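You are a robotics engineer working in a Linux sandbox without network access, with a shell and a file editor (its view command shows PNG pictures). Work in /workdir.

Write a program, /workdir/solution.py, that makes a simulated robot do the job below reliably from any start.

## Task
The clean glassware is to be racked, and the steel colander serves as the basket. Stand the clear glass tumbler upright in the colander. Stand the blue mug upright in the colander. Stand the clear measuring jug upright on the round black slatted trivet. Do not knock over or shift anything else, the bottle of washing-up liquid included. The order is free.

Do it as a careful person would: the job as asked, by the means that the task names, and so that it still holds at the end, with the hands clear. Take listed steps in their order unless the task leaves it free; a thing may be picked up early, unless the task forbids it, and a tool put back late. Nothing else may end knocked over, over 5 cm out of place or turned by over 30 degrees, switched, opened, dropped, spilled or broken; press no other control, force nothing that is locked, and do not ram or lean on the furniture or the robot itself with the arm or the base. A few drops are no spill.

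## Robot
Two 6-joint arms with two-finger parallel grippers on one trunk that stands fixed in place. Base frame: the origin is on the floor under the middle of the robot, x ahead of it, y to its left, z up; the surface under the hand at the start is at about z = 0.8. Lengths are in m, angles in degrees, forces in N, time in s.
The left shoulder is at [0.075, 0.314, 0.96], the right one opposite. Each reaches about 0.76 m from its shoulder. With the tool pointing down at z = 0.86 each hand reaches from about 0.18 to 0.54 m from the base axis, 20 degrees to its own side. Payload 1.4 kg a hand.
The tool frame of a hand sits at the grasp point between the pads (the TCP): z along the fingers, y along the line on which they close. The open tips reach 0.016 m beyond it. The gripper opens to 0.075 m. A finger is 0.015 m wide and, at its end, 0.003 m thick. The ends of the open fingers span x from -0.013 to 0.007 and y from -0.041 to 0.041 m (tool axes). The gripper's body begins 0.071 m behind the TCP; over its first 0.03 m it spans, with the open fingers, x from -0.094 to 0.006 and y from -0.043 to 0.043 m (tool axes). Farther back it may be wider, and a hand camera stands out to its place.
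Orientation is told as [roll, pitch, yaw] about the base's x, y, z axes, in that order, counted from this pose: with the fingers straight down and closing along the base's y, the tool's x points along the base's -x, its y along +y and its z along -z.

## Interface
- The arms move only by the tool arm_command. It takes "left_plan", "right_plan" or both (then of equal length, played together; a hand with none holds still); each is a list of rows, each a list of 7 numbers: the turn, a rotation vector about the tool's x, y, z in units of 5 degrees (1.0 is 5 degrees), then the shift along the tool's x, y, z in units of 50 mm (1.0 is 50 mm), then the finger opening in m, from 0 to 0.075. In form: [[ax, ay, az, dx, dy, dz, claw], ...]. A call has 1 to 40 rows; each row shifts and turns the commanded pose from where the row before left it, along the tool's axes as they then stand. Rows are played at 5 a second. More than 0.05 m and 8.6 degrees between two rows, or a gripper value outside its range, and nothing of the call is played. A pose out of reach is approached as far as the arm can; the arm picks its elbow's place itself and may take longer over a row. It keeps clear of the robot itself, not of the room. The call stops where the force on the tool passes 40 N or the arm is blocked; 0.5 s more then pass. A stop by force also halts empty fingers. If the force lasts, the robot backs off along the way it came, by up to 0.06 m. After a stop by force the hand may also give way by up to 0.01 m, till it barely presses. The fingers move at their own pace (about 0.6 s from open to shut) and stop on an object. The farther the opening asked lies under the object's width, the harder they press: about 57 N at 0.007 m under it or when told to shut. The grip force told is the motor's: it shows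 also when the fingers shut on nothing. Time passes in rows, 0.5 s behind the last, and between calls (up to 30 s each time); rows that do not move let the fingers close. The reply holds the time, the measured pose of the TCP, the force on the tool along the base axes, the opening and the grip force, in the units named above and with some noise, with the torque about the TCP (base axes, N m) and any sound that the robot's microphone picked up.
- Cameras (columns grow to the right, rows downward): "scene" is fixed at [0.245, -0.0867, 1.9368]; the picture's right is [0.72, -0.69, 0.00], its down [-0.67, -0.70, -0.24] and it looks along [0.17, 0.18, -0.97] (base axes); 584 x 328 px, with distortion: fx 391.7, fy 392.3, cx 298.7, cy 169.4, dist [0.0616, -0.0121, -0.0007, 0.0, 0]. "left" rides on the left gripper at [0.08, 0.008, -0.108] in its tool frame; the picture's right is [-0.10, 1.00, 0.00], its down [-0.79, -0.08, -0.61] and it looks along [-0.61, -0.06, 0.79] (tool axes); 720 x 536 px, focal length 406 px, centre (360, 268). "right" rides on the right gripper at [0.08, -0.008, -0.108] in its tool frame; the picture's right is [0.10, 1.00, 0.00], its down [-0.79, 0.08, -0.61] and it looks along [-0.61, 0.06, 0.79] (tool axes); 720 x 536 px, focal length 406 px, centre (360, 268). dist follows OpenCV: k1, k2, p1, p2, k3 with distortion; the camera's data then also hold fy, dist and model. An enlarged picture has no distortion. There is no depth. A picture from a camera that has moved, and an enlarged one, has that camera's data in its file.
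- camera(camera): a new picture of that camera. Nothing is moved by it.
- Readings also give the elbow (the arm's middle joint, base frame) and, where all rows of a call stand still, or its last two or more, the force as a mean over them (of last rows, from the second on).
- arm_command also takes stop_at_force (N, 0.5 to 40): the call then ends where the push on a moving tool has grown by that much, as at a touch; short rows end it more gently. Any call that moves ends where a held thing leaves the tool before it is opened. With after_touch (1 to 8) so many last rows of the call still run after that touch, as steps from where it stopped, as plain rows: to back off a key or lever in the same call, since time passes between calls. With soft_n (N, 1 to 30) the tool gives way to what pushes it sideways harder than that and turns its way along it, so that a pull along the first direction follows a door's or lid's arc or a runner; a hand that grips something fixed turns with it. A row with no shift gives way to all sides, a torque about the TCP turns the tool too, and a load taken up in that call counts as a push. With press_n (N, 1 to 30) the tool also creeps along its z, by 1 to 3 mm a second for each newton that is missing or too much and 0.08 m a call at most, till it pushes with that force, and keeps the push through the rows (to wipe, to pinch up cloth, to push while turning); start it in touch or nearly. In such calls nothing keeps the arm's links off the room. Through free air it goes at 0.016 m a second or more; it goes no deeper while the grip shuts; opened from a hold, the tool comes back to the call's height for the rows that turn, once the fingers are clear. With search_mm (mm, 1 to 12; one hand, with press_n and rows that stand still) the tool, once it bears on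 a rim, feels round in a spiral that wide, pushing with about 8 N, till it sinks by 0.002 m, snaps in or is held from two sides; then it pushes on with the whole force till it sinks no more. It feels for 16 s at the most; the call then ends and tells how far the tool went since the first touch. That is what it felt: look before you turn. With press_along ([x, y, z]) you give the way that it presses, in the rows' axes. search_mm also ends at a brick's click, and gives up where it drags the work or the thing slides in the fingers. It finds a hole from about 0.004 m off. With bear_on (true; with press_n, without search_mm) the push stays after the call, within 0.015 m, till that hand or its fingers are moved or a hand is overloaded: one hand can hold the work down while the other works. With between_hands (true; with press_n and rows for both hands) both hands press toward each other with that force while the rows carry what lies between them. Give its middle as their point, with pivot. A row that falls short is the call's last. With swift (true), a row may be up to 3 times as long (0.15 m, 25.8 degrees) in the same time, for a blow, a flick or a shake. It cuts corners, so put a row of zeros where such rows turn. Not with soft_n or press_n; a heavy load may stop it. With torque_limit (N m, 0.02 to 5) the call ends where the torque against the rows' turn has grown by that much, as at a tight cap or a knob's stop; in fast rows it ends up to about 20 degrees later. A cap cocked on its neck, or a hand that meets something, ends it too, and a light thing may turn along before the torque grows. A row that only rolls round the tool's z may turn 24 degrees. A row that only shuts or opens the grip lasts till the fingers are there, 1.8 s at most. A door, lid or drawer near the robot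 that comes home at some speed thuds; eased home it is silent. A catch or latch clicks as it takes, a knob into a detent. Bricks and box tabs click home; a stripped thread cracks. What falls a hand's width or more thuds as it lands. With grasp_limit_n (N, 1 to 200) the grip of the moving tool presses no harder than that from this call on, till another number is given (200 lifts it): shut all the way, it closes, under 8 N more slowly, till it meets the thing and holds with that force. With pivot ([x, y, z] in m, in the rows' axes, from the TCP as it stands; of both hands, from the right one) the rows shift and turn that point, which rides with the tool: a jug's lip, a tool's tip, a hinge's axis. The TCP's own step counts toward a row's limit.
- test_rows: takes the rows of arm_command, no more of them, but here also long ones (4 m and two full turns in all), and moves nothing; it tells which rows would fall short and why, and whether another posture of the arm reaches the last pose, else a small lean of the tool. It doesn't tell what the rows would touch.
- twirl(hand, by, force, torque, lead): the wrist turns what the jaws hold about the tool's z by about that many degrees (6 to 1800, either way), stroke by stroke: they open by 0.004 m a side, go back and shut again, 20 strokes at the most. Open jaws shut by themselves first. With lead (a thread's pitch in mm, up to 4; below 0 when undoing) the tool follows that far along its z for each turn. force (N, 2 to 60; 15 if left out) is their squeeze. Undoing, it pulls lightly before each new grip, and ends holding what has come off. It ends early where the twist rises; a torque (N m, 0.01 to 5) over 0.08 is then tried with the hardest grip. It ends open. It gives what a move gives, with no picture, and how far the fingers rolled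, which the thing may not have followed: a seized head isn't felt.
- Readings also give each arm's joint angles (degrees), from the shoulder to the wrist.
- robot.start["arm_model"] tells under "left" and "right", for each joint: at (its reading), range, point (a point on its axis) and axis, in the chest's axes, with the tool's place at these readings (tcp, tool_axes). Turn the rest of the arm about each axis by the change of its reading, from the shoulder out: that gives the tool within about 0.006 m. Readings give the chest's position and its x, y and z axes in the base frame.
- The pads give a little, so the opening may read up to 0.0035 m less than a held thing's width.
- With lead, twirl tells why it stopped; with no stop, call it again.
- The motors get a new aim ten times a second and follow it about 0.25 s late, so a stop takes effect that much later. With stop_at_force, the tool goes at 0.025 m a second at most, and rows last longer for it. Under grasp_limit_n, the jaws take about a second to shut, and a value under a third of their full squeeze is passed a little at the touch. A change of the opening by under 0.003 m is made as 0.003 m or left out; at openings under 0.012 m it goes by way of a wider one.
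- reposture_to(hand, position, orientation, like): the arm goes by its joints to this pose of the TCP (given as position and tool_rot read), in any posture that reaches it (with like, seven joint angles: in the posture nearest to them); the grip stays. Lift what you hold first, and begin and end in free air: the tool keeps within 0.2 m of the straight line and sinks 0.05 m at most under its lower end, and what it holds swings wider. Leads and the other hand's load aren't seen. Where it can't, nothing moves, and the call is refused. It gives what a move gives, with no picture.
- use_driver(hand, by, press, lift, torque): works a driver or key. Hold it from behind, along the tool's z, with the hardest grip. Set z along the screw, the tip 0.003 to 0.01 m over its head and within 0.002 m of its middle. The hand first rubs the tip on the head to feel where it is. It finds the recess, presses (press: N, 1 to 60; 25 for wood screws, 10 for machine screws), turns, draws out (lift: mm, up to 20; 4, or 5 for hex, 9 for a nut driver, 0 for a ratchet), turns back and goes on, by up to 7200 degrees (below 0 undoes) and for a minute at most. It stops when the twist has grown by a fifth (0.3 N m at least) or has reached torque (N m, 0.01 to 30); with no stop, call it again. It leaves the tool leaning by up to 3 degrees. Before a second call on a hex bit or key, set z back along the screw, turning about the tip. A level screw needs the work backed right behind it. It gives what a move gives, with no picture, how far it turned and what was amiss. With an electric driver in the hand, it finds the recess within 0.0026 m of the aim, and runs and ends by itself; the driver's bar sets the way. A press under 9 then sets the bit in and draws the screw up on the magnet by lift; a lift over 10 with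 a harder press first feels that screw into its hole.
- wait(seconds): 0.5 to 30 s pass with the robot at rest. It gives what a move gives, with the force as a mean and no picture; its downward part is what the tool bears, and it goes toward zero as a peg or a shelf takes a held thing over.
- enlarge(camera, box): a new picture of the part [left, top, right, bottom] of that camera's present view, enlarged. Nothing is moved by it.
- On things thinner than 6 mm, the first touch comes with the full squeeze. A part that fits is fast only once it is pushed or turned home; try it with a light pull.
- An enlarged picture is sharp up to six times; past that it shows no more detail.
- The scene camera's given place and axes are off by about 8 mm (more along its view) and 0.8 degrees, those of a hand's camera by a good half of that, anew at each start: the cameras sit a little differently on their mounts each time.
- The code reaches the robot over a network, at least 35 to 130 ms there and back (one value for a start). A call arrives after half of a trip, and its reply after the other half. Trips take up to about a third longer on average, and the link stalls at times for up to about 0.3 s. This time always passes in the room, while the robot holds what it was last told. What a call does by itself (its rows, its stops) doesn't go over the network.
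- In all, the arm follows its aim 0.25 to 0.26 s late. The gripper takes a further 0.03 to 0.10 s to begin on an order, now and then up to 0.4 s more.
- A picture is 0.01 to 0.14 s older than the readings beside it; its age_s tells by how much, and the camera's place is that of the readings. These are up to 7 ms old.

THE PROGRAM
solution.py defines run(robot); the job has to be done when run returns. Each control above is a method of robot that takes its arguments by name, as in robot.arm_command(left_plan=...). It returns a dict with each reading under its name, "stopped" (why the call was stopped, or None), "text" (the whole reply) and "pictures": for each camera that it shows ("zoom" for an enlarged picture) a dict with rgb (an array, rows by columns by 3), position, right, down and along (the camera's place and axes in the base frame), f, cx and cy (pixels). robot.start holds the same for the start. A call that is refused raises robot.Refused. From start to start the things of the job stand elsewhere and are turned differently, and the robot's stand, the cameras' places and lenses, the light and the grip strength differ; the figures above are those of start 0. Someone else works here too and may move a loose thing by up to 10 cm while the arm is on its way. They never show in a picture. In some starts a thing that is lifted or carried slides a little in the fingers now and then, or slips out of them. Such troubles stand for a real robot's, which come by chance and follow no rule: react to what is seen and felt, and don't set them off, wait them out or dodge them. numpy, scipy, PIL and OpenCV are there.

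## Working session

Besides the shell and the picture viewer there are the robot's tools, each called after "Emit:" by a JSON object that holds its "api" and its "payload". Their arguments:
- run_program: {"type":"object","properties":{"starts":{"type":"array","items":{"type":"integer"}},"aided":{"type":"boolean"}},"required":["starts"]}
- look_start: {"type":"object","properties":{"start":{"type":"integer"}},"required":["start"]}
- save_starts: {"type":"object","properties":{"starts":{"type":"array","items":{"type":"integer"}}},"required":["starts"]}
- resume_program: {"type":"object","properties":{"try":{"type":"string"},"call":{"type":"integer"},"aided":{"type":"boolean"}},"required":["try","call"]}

Start 0 reads:
time_s: 0.0
left_position: [0.2961, 0.5629, 0.882]
left_tool_rot: [-0.2, 0.0, -0.5]
left_force: [0.5, 0.3, 0.5]
left_moment: [-0.01, -0.03, -0.02]
left_width: 0.0751
left_grip_force: 0.0
left_joint angles: [-43.2, 27.6, 0.0, 92.6, 59.9, 89.9, -43.7]
left_elbow: [0.164, 0.3969, 1.194]
right_position: [0.498, -0.3023, 0.8779]
right_tool_rot: [-0.3, -0.6, -0.5]
right_force: [0.5, 1.0, -0.2]
right_moment: [-0.03, 0.0, -0.01]
right_width: 0.0751
right_grip_force: 0.0
right_joint angles: [-0.2, 51.8, 0.0, 53.0, 74.6, 90.3, 0.3]
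right_elbow: [0.287, -0.301, 1.1231]
chest position: [0.0002, -0.0001, 0.9598]
chest axes: [[1.0, 0.0, 0.0], [0.0, 1.0, 0.0], [0.0, 0.0, 1.0]]
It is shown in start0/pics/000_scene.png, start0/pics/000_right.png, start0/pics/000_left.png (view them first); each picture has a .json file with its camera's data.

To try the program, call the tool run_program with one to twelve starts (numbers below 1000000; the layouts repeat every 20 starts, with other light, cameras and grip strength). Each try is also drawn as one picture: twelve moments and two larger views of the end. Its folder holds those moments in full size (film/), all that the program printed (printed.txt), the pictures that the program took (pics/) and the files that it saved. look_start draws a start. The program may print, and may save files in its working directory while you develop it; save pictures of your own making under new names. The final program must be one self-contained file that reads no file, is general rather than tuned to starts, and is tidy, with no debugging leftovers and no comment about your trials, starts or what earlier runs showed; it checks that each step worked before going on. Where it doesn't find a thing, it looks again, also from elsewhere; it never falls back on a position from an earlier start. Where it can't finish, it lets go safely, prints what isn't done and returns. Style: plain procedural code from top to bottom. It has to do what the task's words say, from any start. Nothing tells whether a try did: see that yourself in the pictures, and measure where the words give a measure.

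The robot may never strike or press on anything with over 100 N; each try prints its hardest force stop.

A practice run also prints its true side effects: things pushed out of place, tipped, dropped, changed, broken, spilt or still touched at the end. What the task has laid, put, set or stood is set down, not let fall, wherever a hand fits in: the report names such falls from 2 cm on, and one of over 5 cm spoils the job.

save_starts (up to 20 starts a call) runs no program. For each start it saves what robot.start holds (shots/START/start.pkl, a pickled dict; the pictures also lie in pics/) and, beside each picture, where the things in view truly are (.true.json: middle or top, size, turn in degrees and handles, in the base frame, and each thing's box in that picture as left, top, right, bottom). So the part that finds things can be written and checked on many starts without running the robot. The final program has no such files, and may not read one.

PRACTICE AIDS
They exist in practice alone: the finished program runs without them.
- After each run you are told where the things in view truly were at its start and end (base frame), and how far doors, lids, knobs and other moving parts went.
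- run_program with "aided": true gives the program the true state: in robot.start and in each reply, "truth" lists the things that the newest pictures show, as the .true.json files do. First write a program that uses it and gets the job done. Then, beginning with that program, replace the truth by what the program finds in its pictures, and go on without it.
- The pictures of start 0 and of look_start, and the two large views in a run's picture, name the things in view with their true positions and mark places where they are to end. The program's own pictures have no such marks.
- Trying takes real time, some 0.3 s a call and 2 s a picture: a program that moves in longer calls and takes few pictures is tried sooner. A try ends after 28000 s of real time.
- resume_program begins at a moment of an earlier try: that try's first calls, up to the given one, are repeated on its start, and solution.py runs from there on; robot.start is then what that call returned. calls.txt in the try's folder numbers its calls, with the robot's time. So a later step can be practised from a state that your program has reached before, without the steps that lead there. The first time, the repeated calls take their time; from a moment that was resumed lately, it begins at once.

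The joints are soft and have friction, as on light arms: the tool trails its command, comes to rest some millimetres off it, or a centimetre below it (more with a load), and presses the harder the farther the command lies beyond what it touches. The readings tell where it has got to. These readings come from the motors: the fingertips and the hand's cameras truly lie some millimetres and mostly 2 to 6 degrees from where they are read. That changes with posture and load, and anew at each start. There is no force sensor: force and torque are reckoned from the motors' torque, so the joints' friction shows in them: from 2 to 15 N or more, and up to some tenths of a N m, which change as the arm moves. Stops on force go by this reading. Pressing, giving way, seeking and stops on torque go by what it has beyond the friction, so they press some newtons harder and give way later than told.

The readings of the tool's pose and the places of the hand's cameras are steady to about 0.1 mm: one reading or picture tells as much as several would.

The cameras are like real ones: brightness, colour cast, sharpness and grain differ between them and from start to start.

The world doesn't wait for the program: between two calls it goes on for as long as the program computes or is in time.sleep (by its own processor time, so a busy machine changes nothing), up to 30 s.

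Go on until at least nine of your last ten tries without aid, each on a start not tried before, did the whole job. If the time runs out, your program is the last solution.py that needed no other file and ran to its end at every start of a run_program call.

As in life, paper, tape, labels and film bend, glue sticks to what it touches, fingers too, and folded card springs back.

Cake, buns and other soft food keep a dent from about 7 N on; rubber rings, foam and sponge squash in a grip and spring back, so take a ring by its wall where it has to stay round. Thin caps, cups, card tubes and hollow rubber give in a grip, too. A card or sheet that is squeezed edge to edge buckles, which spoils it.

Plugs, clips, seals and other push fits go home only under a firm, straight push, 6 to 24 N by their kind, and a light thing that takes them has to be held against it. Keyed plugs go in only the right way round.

View /workdir/start0/pics/000_scene.png

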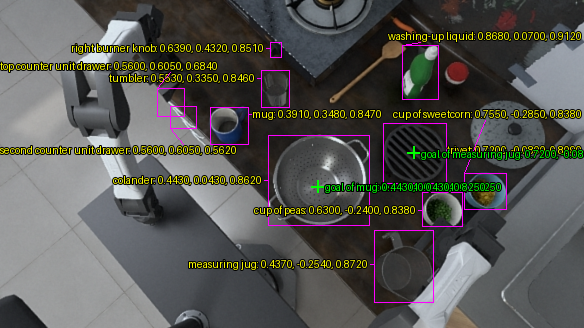

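View /workdir/start0/pics/000_right.png

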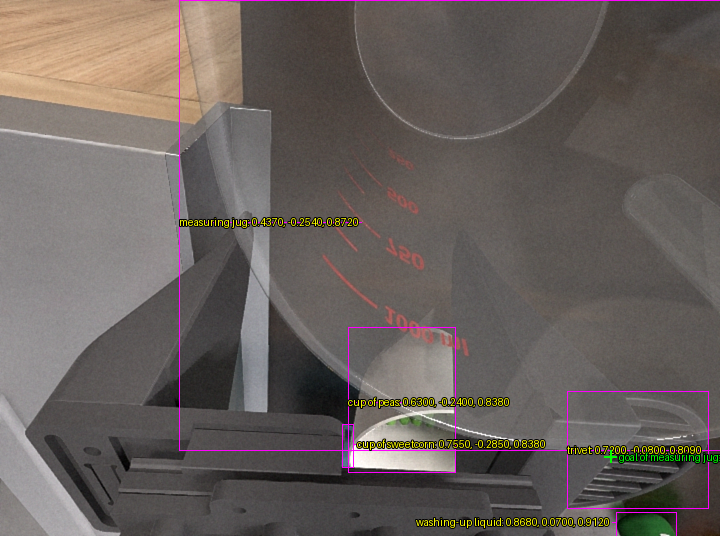

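View /workdir/start0/pics/000_left.png

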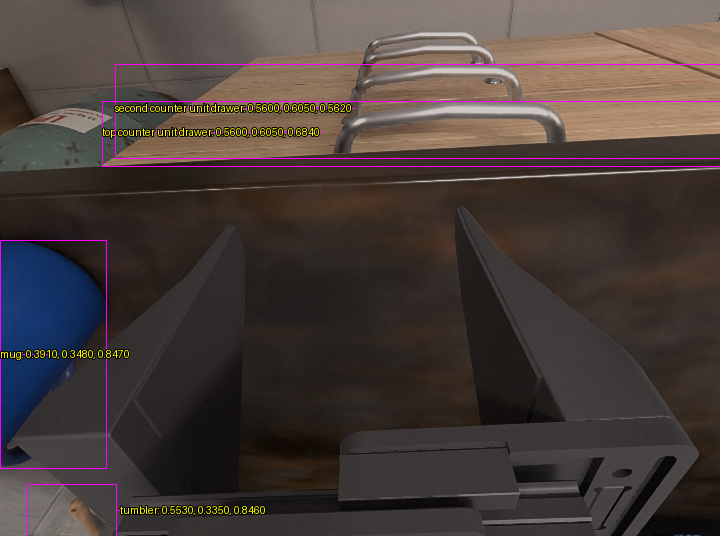

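```bash
cd /workdir; ls -laR . | head -50; for f in start0/pics/*.json; do echo $f; cat $f; echo; done; nproc; free -g; python3 -c "import sys, numpy, scipy, cv2, PIL; print(sys.version, numpy.__version__, scipy.__version__, cv2.__version__)"; pip list 2>/dev/null
```

```text
.:
total 16
drwxr-xr-x  4 agent agent 4096 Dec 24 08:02 .
drwxr-xr-x 22 root  root  4096 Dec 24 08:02 ..
drwxr-xr-x  2 agent agent 4096 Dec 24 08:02 pics
drwxr-xr-x  3 agent agent 4096 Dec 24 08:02 start0

./pics:
total 8
drwxr-xr-x 2 agent agent 4096 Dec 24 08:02 .
drwxr-xr-x 4 agent agent 4096 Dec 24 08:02 ..

./start0:
total 12
drwxr-xr-x 3 agent agent 4096 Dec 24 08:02 .
drwxr-xr-x 4 agent agent 4096 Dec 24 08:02 ..
drwxr-xr-x 2 agent agent 4096 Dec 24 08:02 pics

./start0/pics:
total 1264
drwxr-xr-x 2 agent agent   4096 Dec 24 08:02 .
drwxr-xr-x 3 agent agent   4096 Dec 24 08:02 ..
-rw-r--r-- 1 agent agent    199 Jan  1  1970 000_left.json
-rw-r--r-- 1 agent agent 418654 Jan  1  1970 000_left.png
-rw-r--r-- 1 agent agent    198 Jan  1  1970 000_right.json
-rw-r--r-- 1 agent agent 560635 Jan  1  1970 000_right.png
-rw-r--r-- 1 agent agent    273 Jan  1  1970 000_scene.json
-rw-r--r-- 1 agent agent 289370 Jan  1  1970 000_scene.png
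start0/pics/000_left.json
{"position": [0.216, 0.5715, 0.9899], "right": [0.1074, 0.9942, -0.0024], "down": [0.7854, -0.0833, 0.6133], "along": [0.6095, -0.0677, -0.7899], "f": 405.6, "cx": 360.0, "cy": 268.0, "age_s": 0.043}
start0/pics/000_right.json
{"position": [0.4158, -0.3091, 0.9848], "right": [-0.0881, 0.9961, -0.007], "down": [0.7812, 0.0734, 0.6199], "along": [0.618, 0.0492, -0.7847], "f": 405.6, "cx": 360.0, "cy": 268.0, "age_s": 0.021}
start0/pics/000_scene.json
{"position": [0.245, -0.0867, 1.9368], "right": [0.7241, -0.6897, 0.0], "down": [-0.6688, -0.7021, -0.2445], "along": [0.1686, 0.177, -0.9697], "f": 391.7, "cx": 298.7, "cy": 169.4, "fy": 392.3, "dist": [0.0616, -0.0121, -0.0007, 0.0, 0], "model": "radial", "age_s": 0.094}
2
               total        used        free      shared  buff/cache   available
Mem:               3           0           3           0           0           3
Swap:              0           0           0
3.13.15 (main, Aug  5 2026, 12:25:43) [GCC 15.3.0] 2.3.5 1.16.1 4.12.0
```

Emit:
{"api": "save_starts", "payload": {"starts": [0,1,2,3,4,5,6,7,8,9,10,11,12,13,14,15,16,17,18,19]}}

```text
shots/0: start.pkl, pics/000_scene.true.json, pics/000_right.true.json, pics/000_left.true.json
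shots/1: start.pkl, pics/000_scene.true.json, pics/000_right.true.json, pics/000_left.true.json
shots/2: start.pkl, pics/000_scene.true.json, pics/000_right.true.json, pics/000_left.true.json
shots/3: start.pkl, pics/000_scene.true.json, pics/000_right.true.json, pics/000_left.true.json
shots/4: start.pkl, pics/000_scene.true.json, pics/000_right.true.json, pics/000_left.true.json
shots/5: start.pkl, pics/000_scene.true.json, pics/000_right.true.json, pics/000_left.true.json
shots/6: start.pkl, pics/000_scene.true.json, pics/000_right.true.json, pics/000_left.true.json
shots/7: start.pkl, pics/000_scene.true.json, pics/000_right.true.json, pics/000_left.true.json
shots/8: start.pkl, pics/000_scene.true.json, pics/000_right.true.json, pics/000_left.true.json
shots/9: start.pkl, pics/000_scene.true.json, pics/000_right.true.json, pics/000_left.true.json
shots/10: start.pkl, pics/000_scene.true.json, pics/000_right.true.json, pics/000_left.true.json
shots/11: start.pkl, pics/000_scene.true.json, pics/000_right.true.json, pics/000_left.true.json
shots/12: start.pkl, pics/000_scene.true.json, pics/000_right.true.json, pics/000_left.true.json
shots/13: start.pkl, pics/000_scene.true.json, pics/000_right.true.json, pics/000_left.true.json
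shots/14: start.pkl, pics/000_scene.true.json, pics/000_right.true.json, pics/000_left.true.json
shots/15: start.pkl, pics/000_scene.true.json, pics/000_right.true.json, pics/000_left.true.json
shots/16: start.pkl, pics/000_scene.true.json, pics/000_right.true.json, pics/000_left.true.json
shots/17: start.pkl, pics/000_scene.true.json, pics/000_right.true.json, pics/000_left.true.json
shots/18: start.pkl, pics/000_scene.true.json, pics/000_right.true.json, pics/000_left.true.json
shots/19: start.pkl, pics/000_scene.true.json, pics/000_right.true.json, pics/000_left.true.json
```

```bash
cd /workdir; ls -la shots/0 shots/0/pics; cat shots/0/pics/000_scene.true.json; python3 -c "
import pickle, pprint
s=pickle.load(open('shots/0/start.pkl','rb'))
for k,v in s.items():
    if k=='pictures':
        for c,p in v.items(): print(c,{a:(b.shape if hasattr(b,'shape') else b) for a,b in p.items()})
    else: print(k, v)
"
python3 -c "
from PIL import Image
for k in range(2):
    im=Image.new('RGB',(584*3,328*4))
    for i in range(10):
        im.paste(Image.open(f'shots/{k*10+i}/pics/000_scene.png'),((i%3)*584,(i//3)*328))
    im.save(f'/tmp/m{k}.png')
"
```

```text
shots/0:
total 2840
drwxr-xr-x  3 agent agent    4096 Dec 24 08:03 .
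drwxr-xr-x 22 agent agent    4096 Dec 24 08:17 ..
drwxr-xr-x  2 agent agent    4096 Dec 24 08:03 pics
-rw-r--r--  1 agent agent 2894879 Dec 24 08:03 start.pkl

shots/0/pics:
total 1316
drwxr-xr-x 2 agent agent   4096 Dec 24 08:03 .
drwxr-xr-x 3 agent agent   4096 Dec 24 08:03 ..
-rw-r--r-- 1 agent agent    199 Jan  1  1970 000_left.json
-rw-r--r-- 1 agent agent 437301 Jan  1  1970 000_left.png
-rw-r--r-- 1 agent agent   1982 Jan  1  1970 000_left.true.json
-rw-r--r-- 1 agent agent    198 Jan  1  1970 000_right.json
-rw-r--r-- 1 agent agent 596013 Jan  1  1970 000_right.png
-rw-r--r-- 1 agent agent   2013 Jan  1  1970 000_right.true.json
-rw-r--r-- 1 agent agent    273 Jan  1  1970 000_scene.json
-rw-r--r-- 1 agent agent 274628 Jan  1  1970 000_scene.png
-rw-r--r-- 1 agent agent   2183 Jan  1  1970 000_scene.true.json
{"time_s": 0.0, "things": [{"name": "tumbler", "centre": [0.553, 0.335, 0.846], "size": [0.08, 0.078, 0.092], "yaw": 161.0, "tilt": 0, "foot_top_z": [0.8, 0.892], "box": [261, 70, 289, 107]}, {"name": "colander", "centre": [0.443, 0.043, 0.862], "size": [0.3, 0.236, 0.125], "yaw": 173.0, "tilt": 0, "foot_top_z": [0.8, 0.925], "handles": [[0.297, 0.062, 0.921], [0.589, 0.024, 0.921]], "box": [268, 135, 369, 225]}, {"name": "mug", "centre": [0.391, 0.348, 0.847], "size": [0.116, 0.078, 0.095], "yaw": -1.0, "tilt": 0, "foot_top_z": [0.8, 0.895], "handles": [[0.444, 0.347, 0.855]], "box": [210, 107, 248, 144]}, {"name": "measuring jug", "centre": [0.437, -0.254, 0.872], "size": [0.173, 0.12, 0.145], "yaw": 60.0, "tilt": 0, "foot_top_z": [0.8, 0.945], "handles": [[0.478, -0.185, 0.88]], "box": [374, 230, 433, 302]}, {"name": "trivet", "centre": [0.72, -0.08, 0.809], "size": [0.18, 0.18, 0.018], "yaw": -90.0, "tilt": 0, "foot_top_z": [0.8, 0.818], "box": [383, 123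, 446, 183]}, {"name": "washing-up liquid", "centre": [0.868, 0.07, 0.912], "size": [0.078, 0.05, 0.225], "yaw": 49.0, "tilt": 0, "foot_top_z": [0.8, 1.025], "box": [402, 45, 438, 99]}, {"name": "cup of peas", "centre": [0.63, -0.24, 0.838], "size": [0.096, 0.094, 0.075], "yaw": -90.0, "tilt": 0, "foot_top_z": [0.8, 0.875], "box": [422, 192, 462, 226]}, {"name": "cup of sweetcorn", "centre": [0.755, -0.285, 0.838], "size": [0.096, 0.094, 0.075], "yaw": -90.0, "tilt": 0, "foot_top_z": [0.8, 0.875], "box": [464, 173, 506, 209]}, {"name": "top counter unit drawer", "centre": [0.56, 0.605, 0.684], "handles": [[0.31, 0.605, 0.698]], "moves": "slides", "axis": [-1.0, 0.0, 0.0], "now": 0.0, "shut_open": [0.0, 0.475], "box": [157, 88, 184, 116]}, {"name": "right burner knob", "centre": [0.639, 0.432, 0.851], "handles": [[0.631, 0.432, 0.851]], "moves": "turns", "axis": [-1.0, 0.0, 0.0], "pivot": [0.648, 0.432, 0.851], "now": 0.0, "shut_open": [0.0, 160.0], "box": [270, 42, 281, 57]}, {"name": "second counter unit drawer", "centre": [0.56, 0.605, 0.562], "handles": [[0.31, 0.605, 0.576]], "moves": "slides", "axis": [-1.0, 0.0, 0.0], "now": 0.0, "shut_open": [0.0, 0.475], "box": [170, 106, 196, 128]}]}stopped None
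text time_s: 0.0
left_position: [0.2961, 0.5629, 0.882]
left_tool_rot: [-0.2, 0.0, -0.5]
left_force: [0.5, 0.3, 0.5]
left_moment: [-0.01, -0.03, -0.02]
left_width: 0.0751
left_grip_force: 0.0
left_joint angles: [-43.2, 27.6, 0.0, 92.6, 59.9, 89.9, -43.7]
left_elbow: [0.164, 0.3969, 1.194]
right_position: [0.498, -0.3023, 0.8779]
right_tool_rot: [-0.3, -0.6, -0.5]
right_force: [0.5, 1.0, -0.2]
right_moment: [-0.03, 0.0, -0.01]
right_width: 0.0751
right_grip_force: 0.0
right_joint angles: [-0.2, 51.8, 0.0, 53.0, 74.6, 90.3, 0.3]
right_elbow: [0.287, -0.301, 1.1231]
chest position: [0.0002, -0.0001, 0.9598]
chest axes: [[1.0, 0.0, 0.0], [0.0, 1.0, 0.0], [0.0, 0.0, 1.0]]
time_s 0.0
left_position [0.2961, 0.5629, 0.882]
left_tool_rot [-0.2, 0.0, -0.5]
left_force [0.5, 0.3, 0.5]
left_moment [-0.01, -0.03, -0.02]
left_width 0.0751
left_grip_force 0.0
left_joint angles [-43.2, 27.6, 0.0, 92.6, 59.9, 89.9, -43.7]
left_elbow [0.164, 0.3969, 1.194]
right_position [0.498, -0.3023, 0.8779]
right_tool_rot [-0.3, -0.6, -0.5]
right_force [0.5, 1.0, -0.2]
right_moment [-0.03, 0.0, -0.01]
right_width 0.0751
right_grip_force 0.0
right_joint angles [-0.2, 51.8, 0.0, 53.0, 74.6, 90.3, 0.3]
right_elbow [0.287, -0.301, 1.1231]
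chest position [0.0002, -0.0001, 0.9598]
chest axes [[1.0, 0.0, 0.0], [0.0, 1.0, 0.0], [0.0, 0.0, 1.0]]
scene {'position': (3,), 'right': (3,), 'down': (3,), 'along': (3,), 'f': 391.7, 'cx': 298.7, 'cy': 169.4, 'fy': 392.3, 'dist': (5,), 'model': 'radial', 'age_s': 0.094, 'rgb': (328, 584, 3)}
right {'position': (3,), 'right': (3,), 'down': (3,), 'along': (3,), 'f': 405.6, 'cx': 360.0, 'cy': 268.0, 'age_s': 0.021, 'rgb': (536, 720, 3)}
left {'position': (3,), 'right': (3,), 'down': (3,), 'along': (3,), 'f': 405.6, 'cx': 360.0, 'cy': 268.0, 'age_s': 0.043, 'rgb': (536, 720, 3)}
arm_model {'left': {'at': [-43.19, 27.61, 0.0, 92.63, 59.85, 89.88, -43.72], 'range': [[-148.0, 173.0], [-88.0, 118.0], [0.0, 0.0], [2.0, 175.0], [-88.0, 88.0], [2.0, 178.0], [-118.0, 118.0]], 'point': [[0.06, 0.3, -0.0409], [0.0746, 0.3137, 0.0], [0.0746, 0.3137, 0.0], [0.1638, 0.3974, 0.2339], [0.3402, 0.5629, 0.1624], [0.3689, 0.5899, 0.0883], [0.3401, 0.5628, 0.0531]], 'axis': [[0.0, 0.0, -1.0], [-0.6844, 0.7291, 0.0], [0.0, 0.0, 0.0], [-0.6844, 0.7291, 0.0], [-0.6844, 0.7291, 0.0], [0.7291, 0.6844, -0.0016], [-0.0002, 0.0026, 1.0]], 'slides': [False, False, False, False, False, False, False], 'tcp': [0.2961, 0.5628, -0.0779], 'tool_axes': [[-1.0, 0.0093, -0.0003], [0.0093, 1.0, -0.0026], [0.0002, -0.0026, -1.0]]}, 'right': {'at': [-0.19, 51.8, 0.0, 53.02, 74.6, 90.34, 0.33], 'range': [[-148.0, 173.0], [-88.0, 118.0], [0.0, 0.0], [2.0, 175.0], [-88.0, 88.0], [2.0, 178.0], [-118.0, 118.0]], 'point': [[0.06, -0.3, -0.0409], [0.08, -0.3, 0.0], [0.08, -0.3, 0.0], [0.2875, -0.3007, 0.1633], [0.5397, -0.3016, 0.1586], [0.5799, -0.3018, 0.085], [0.5408, -0.3018, 0.0493]], 'axis': [[0.0, 0.0, 1.0], [0.0034, 1.0, 0.0], [0.0, 0.0, 0.0], [0.0034, 1.0, 0.0], [0.0034, 1.0, 0.0], [-0.9999, 0.0034, -0.0101],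 [0.0101, -0.006, -0.9999]], 'slides': [False, False, False, False, False, False, False], 'tcp': [0.4981, -0.3022, -0.0821], 'tool_axes': [[-0.9999, 0.0091, -0.0102], [0.0091, 0.9999, -0.0059], [0.0101, -0.006, -0.9999]]}}
```

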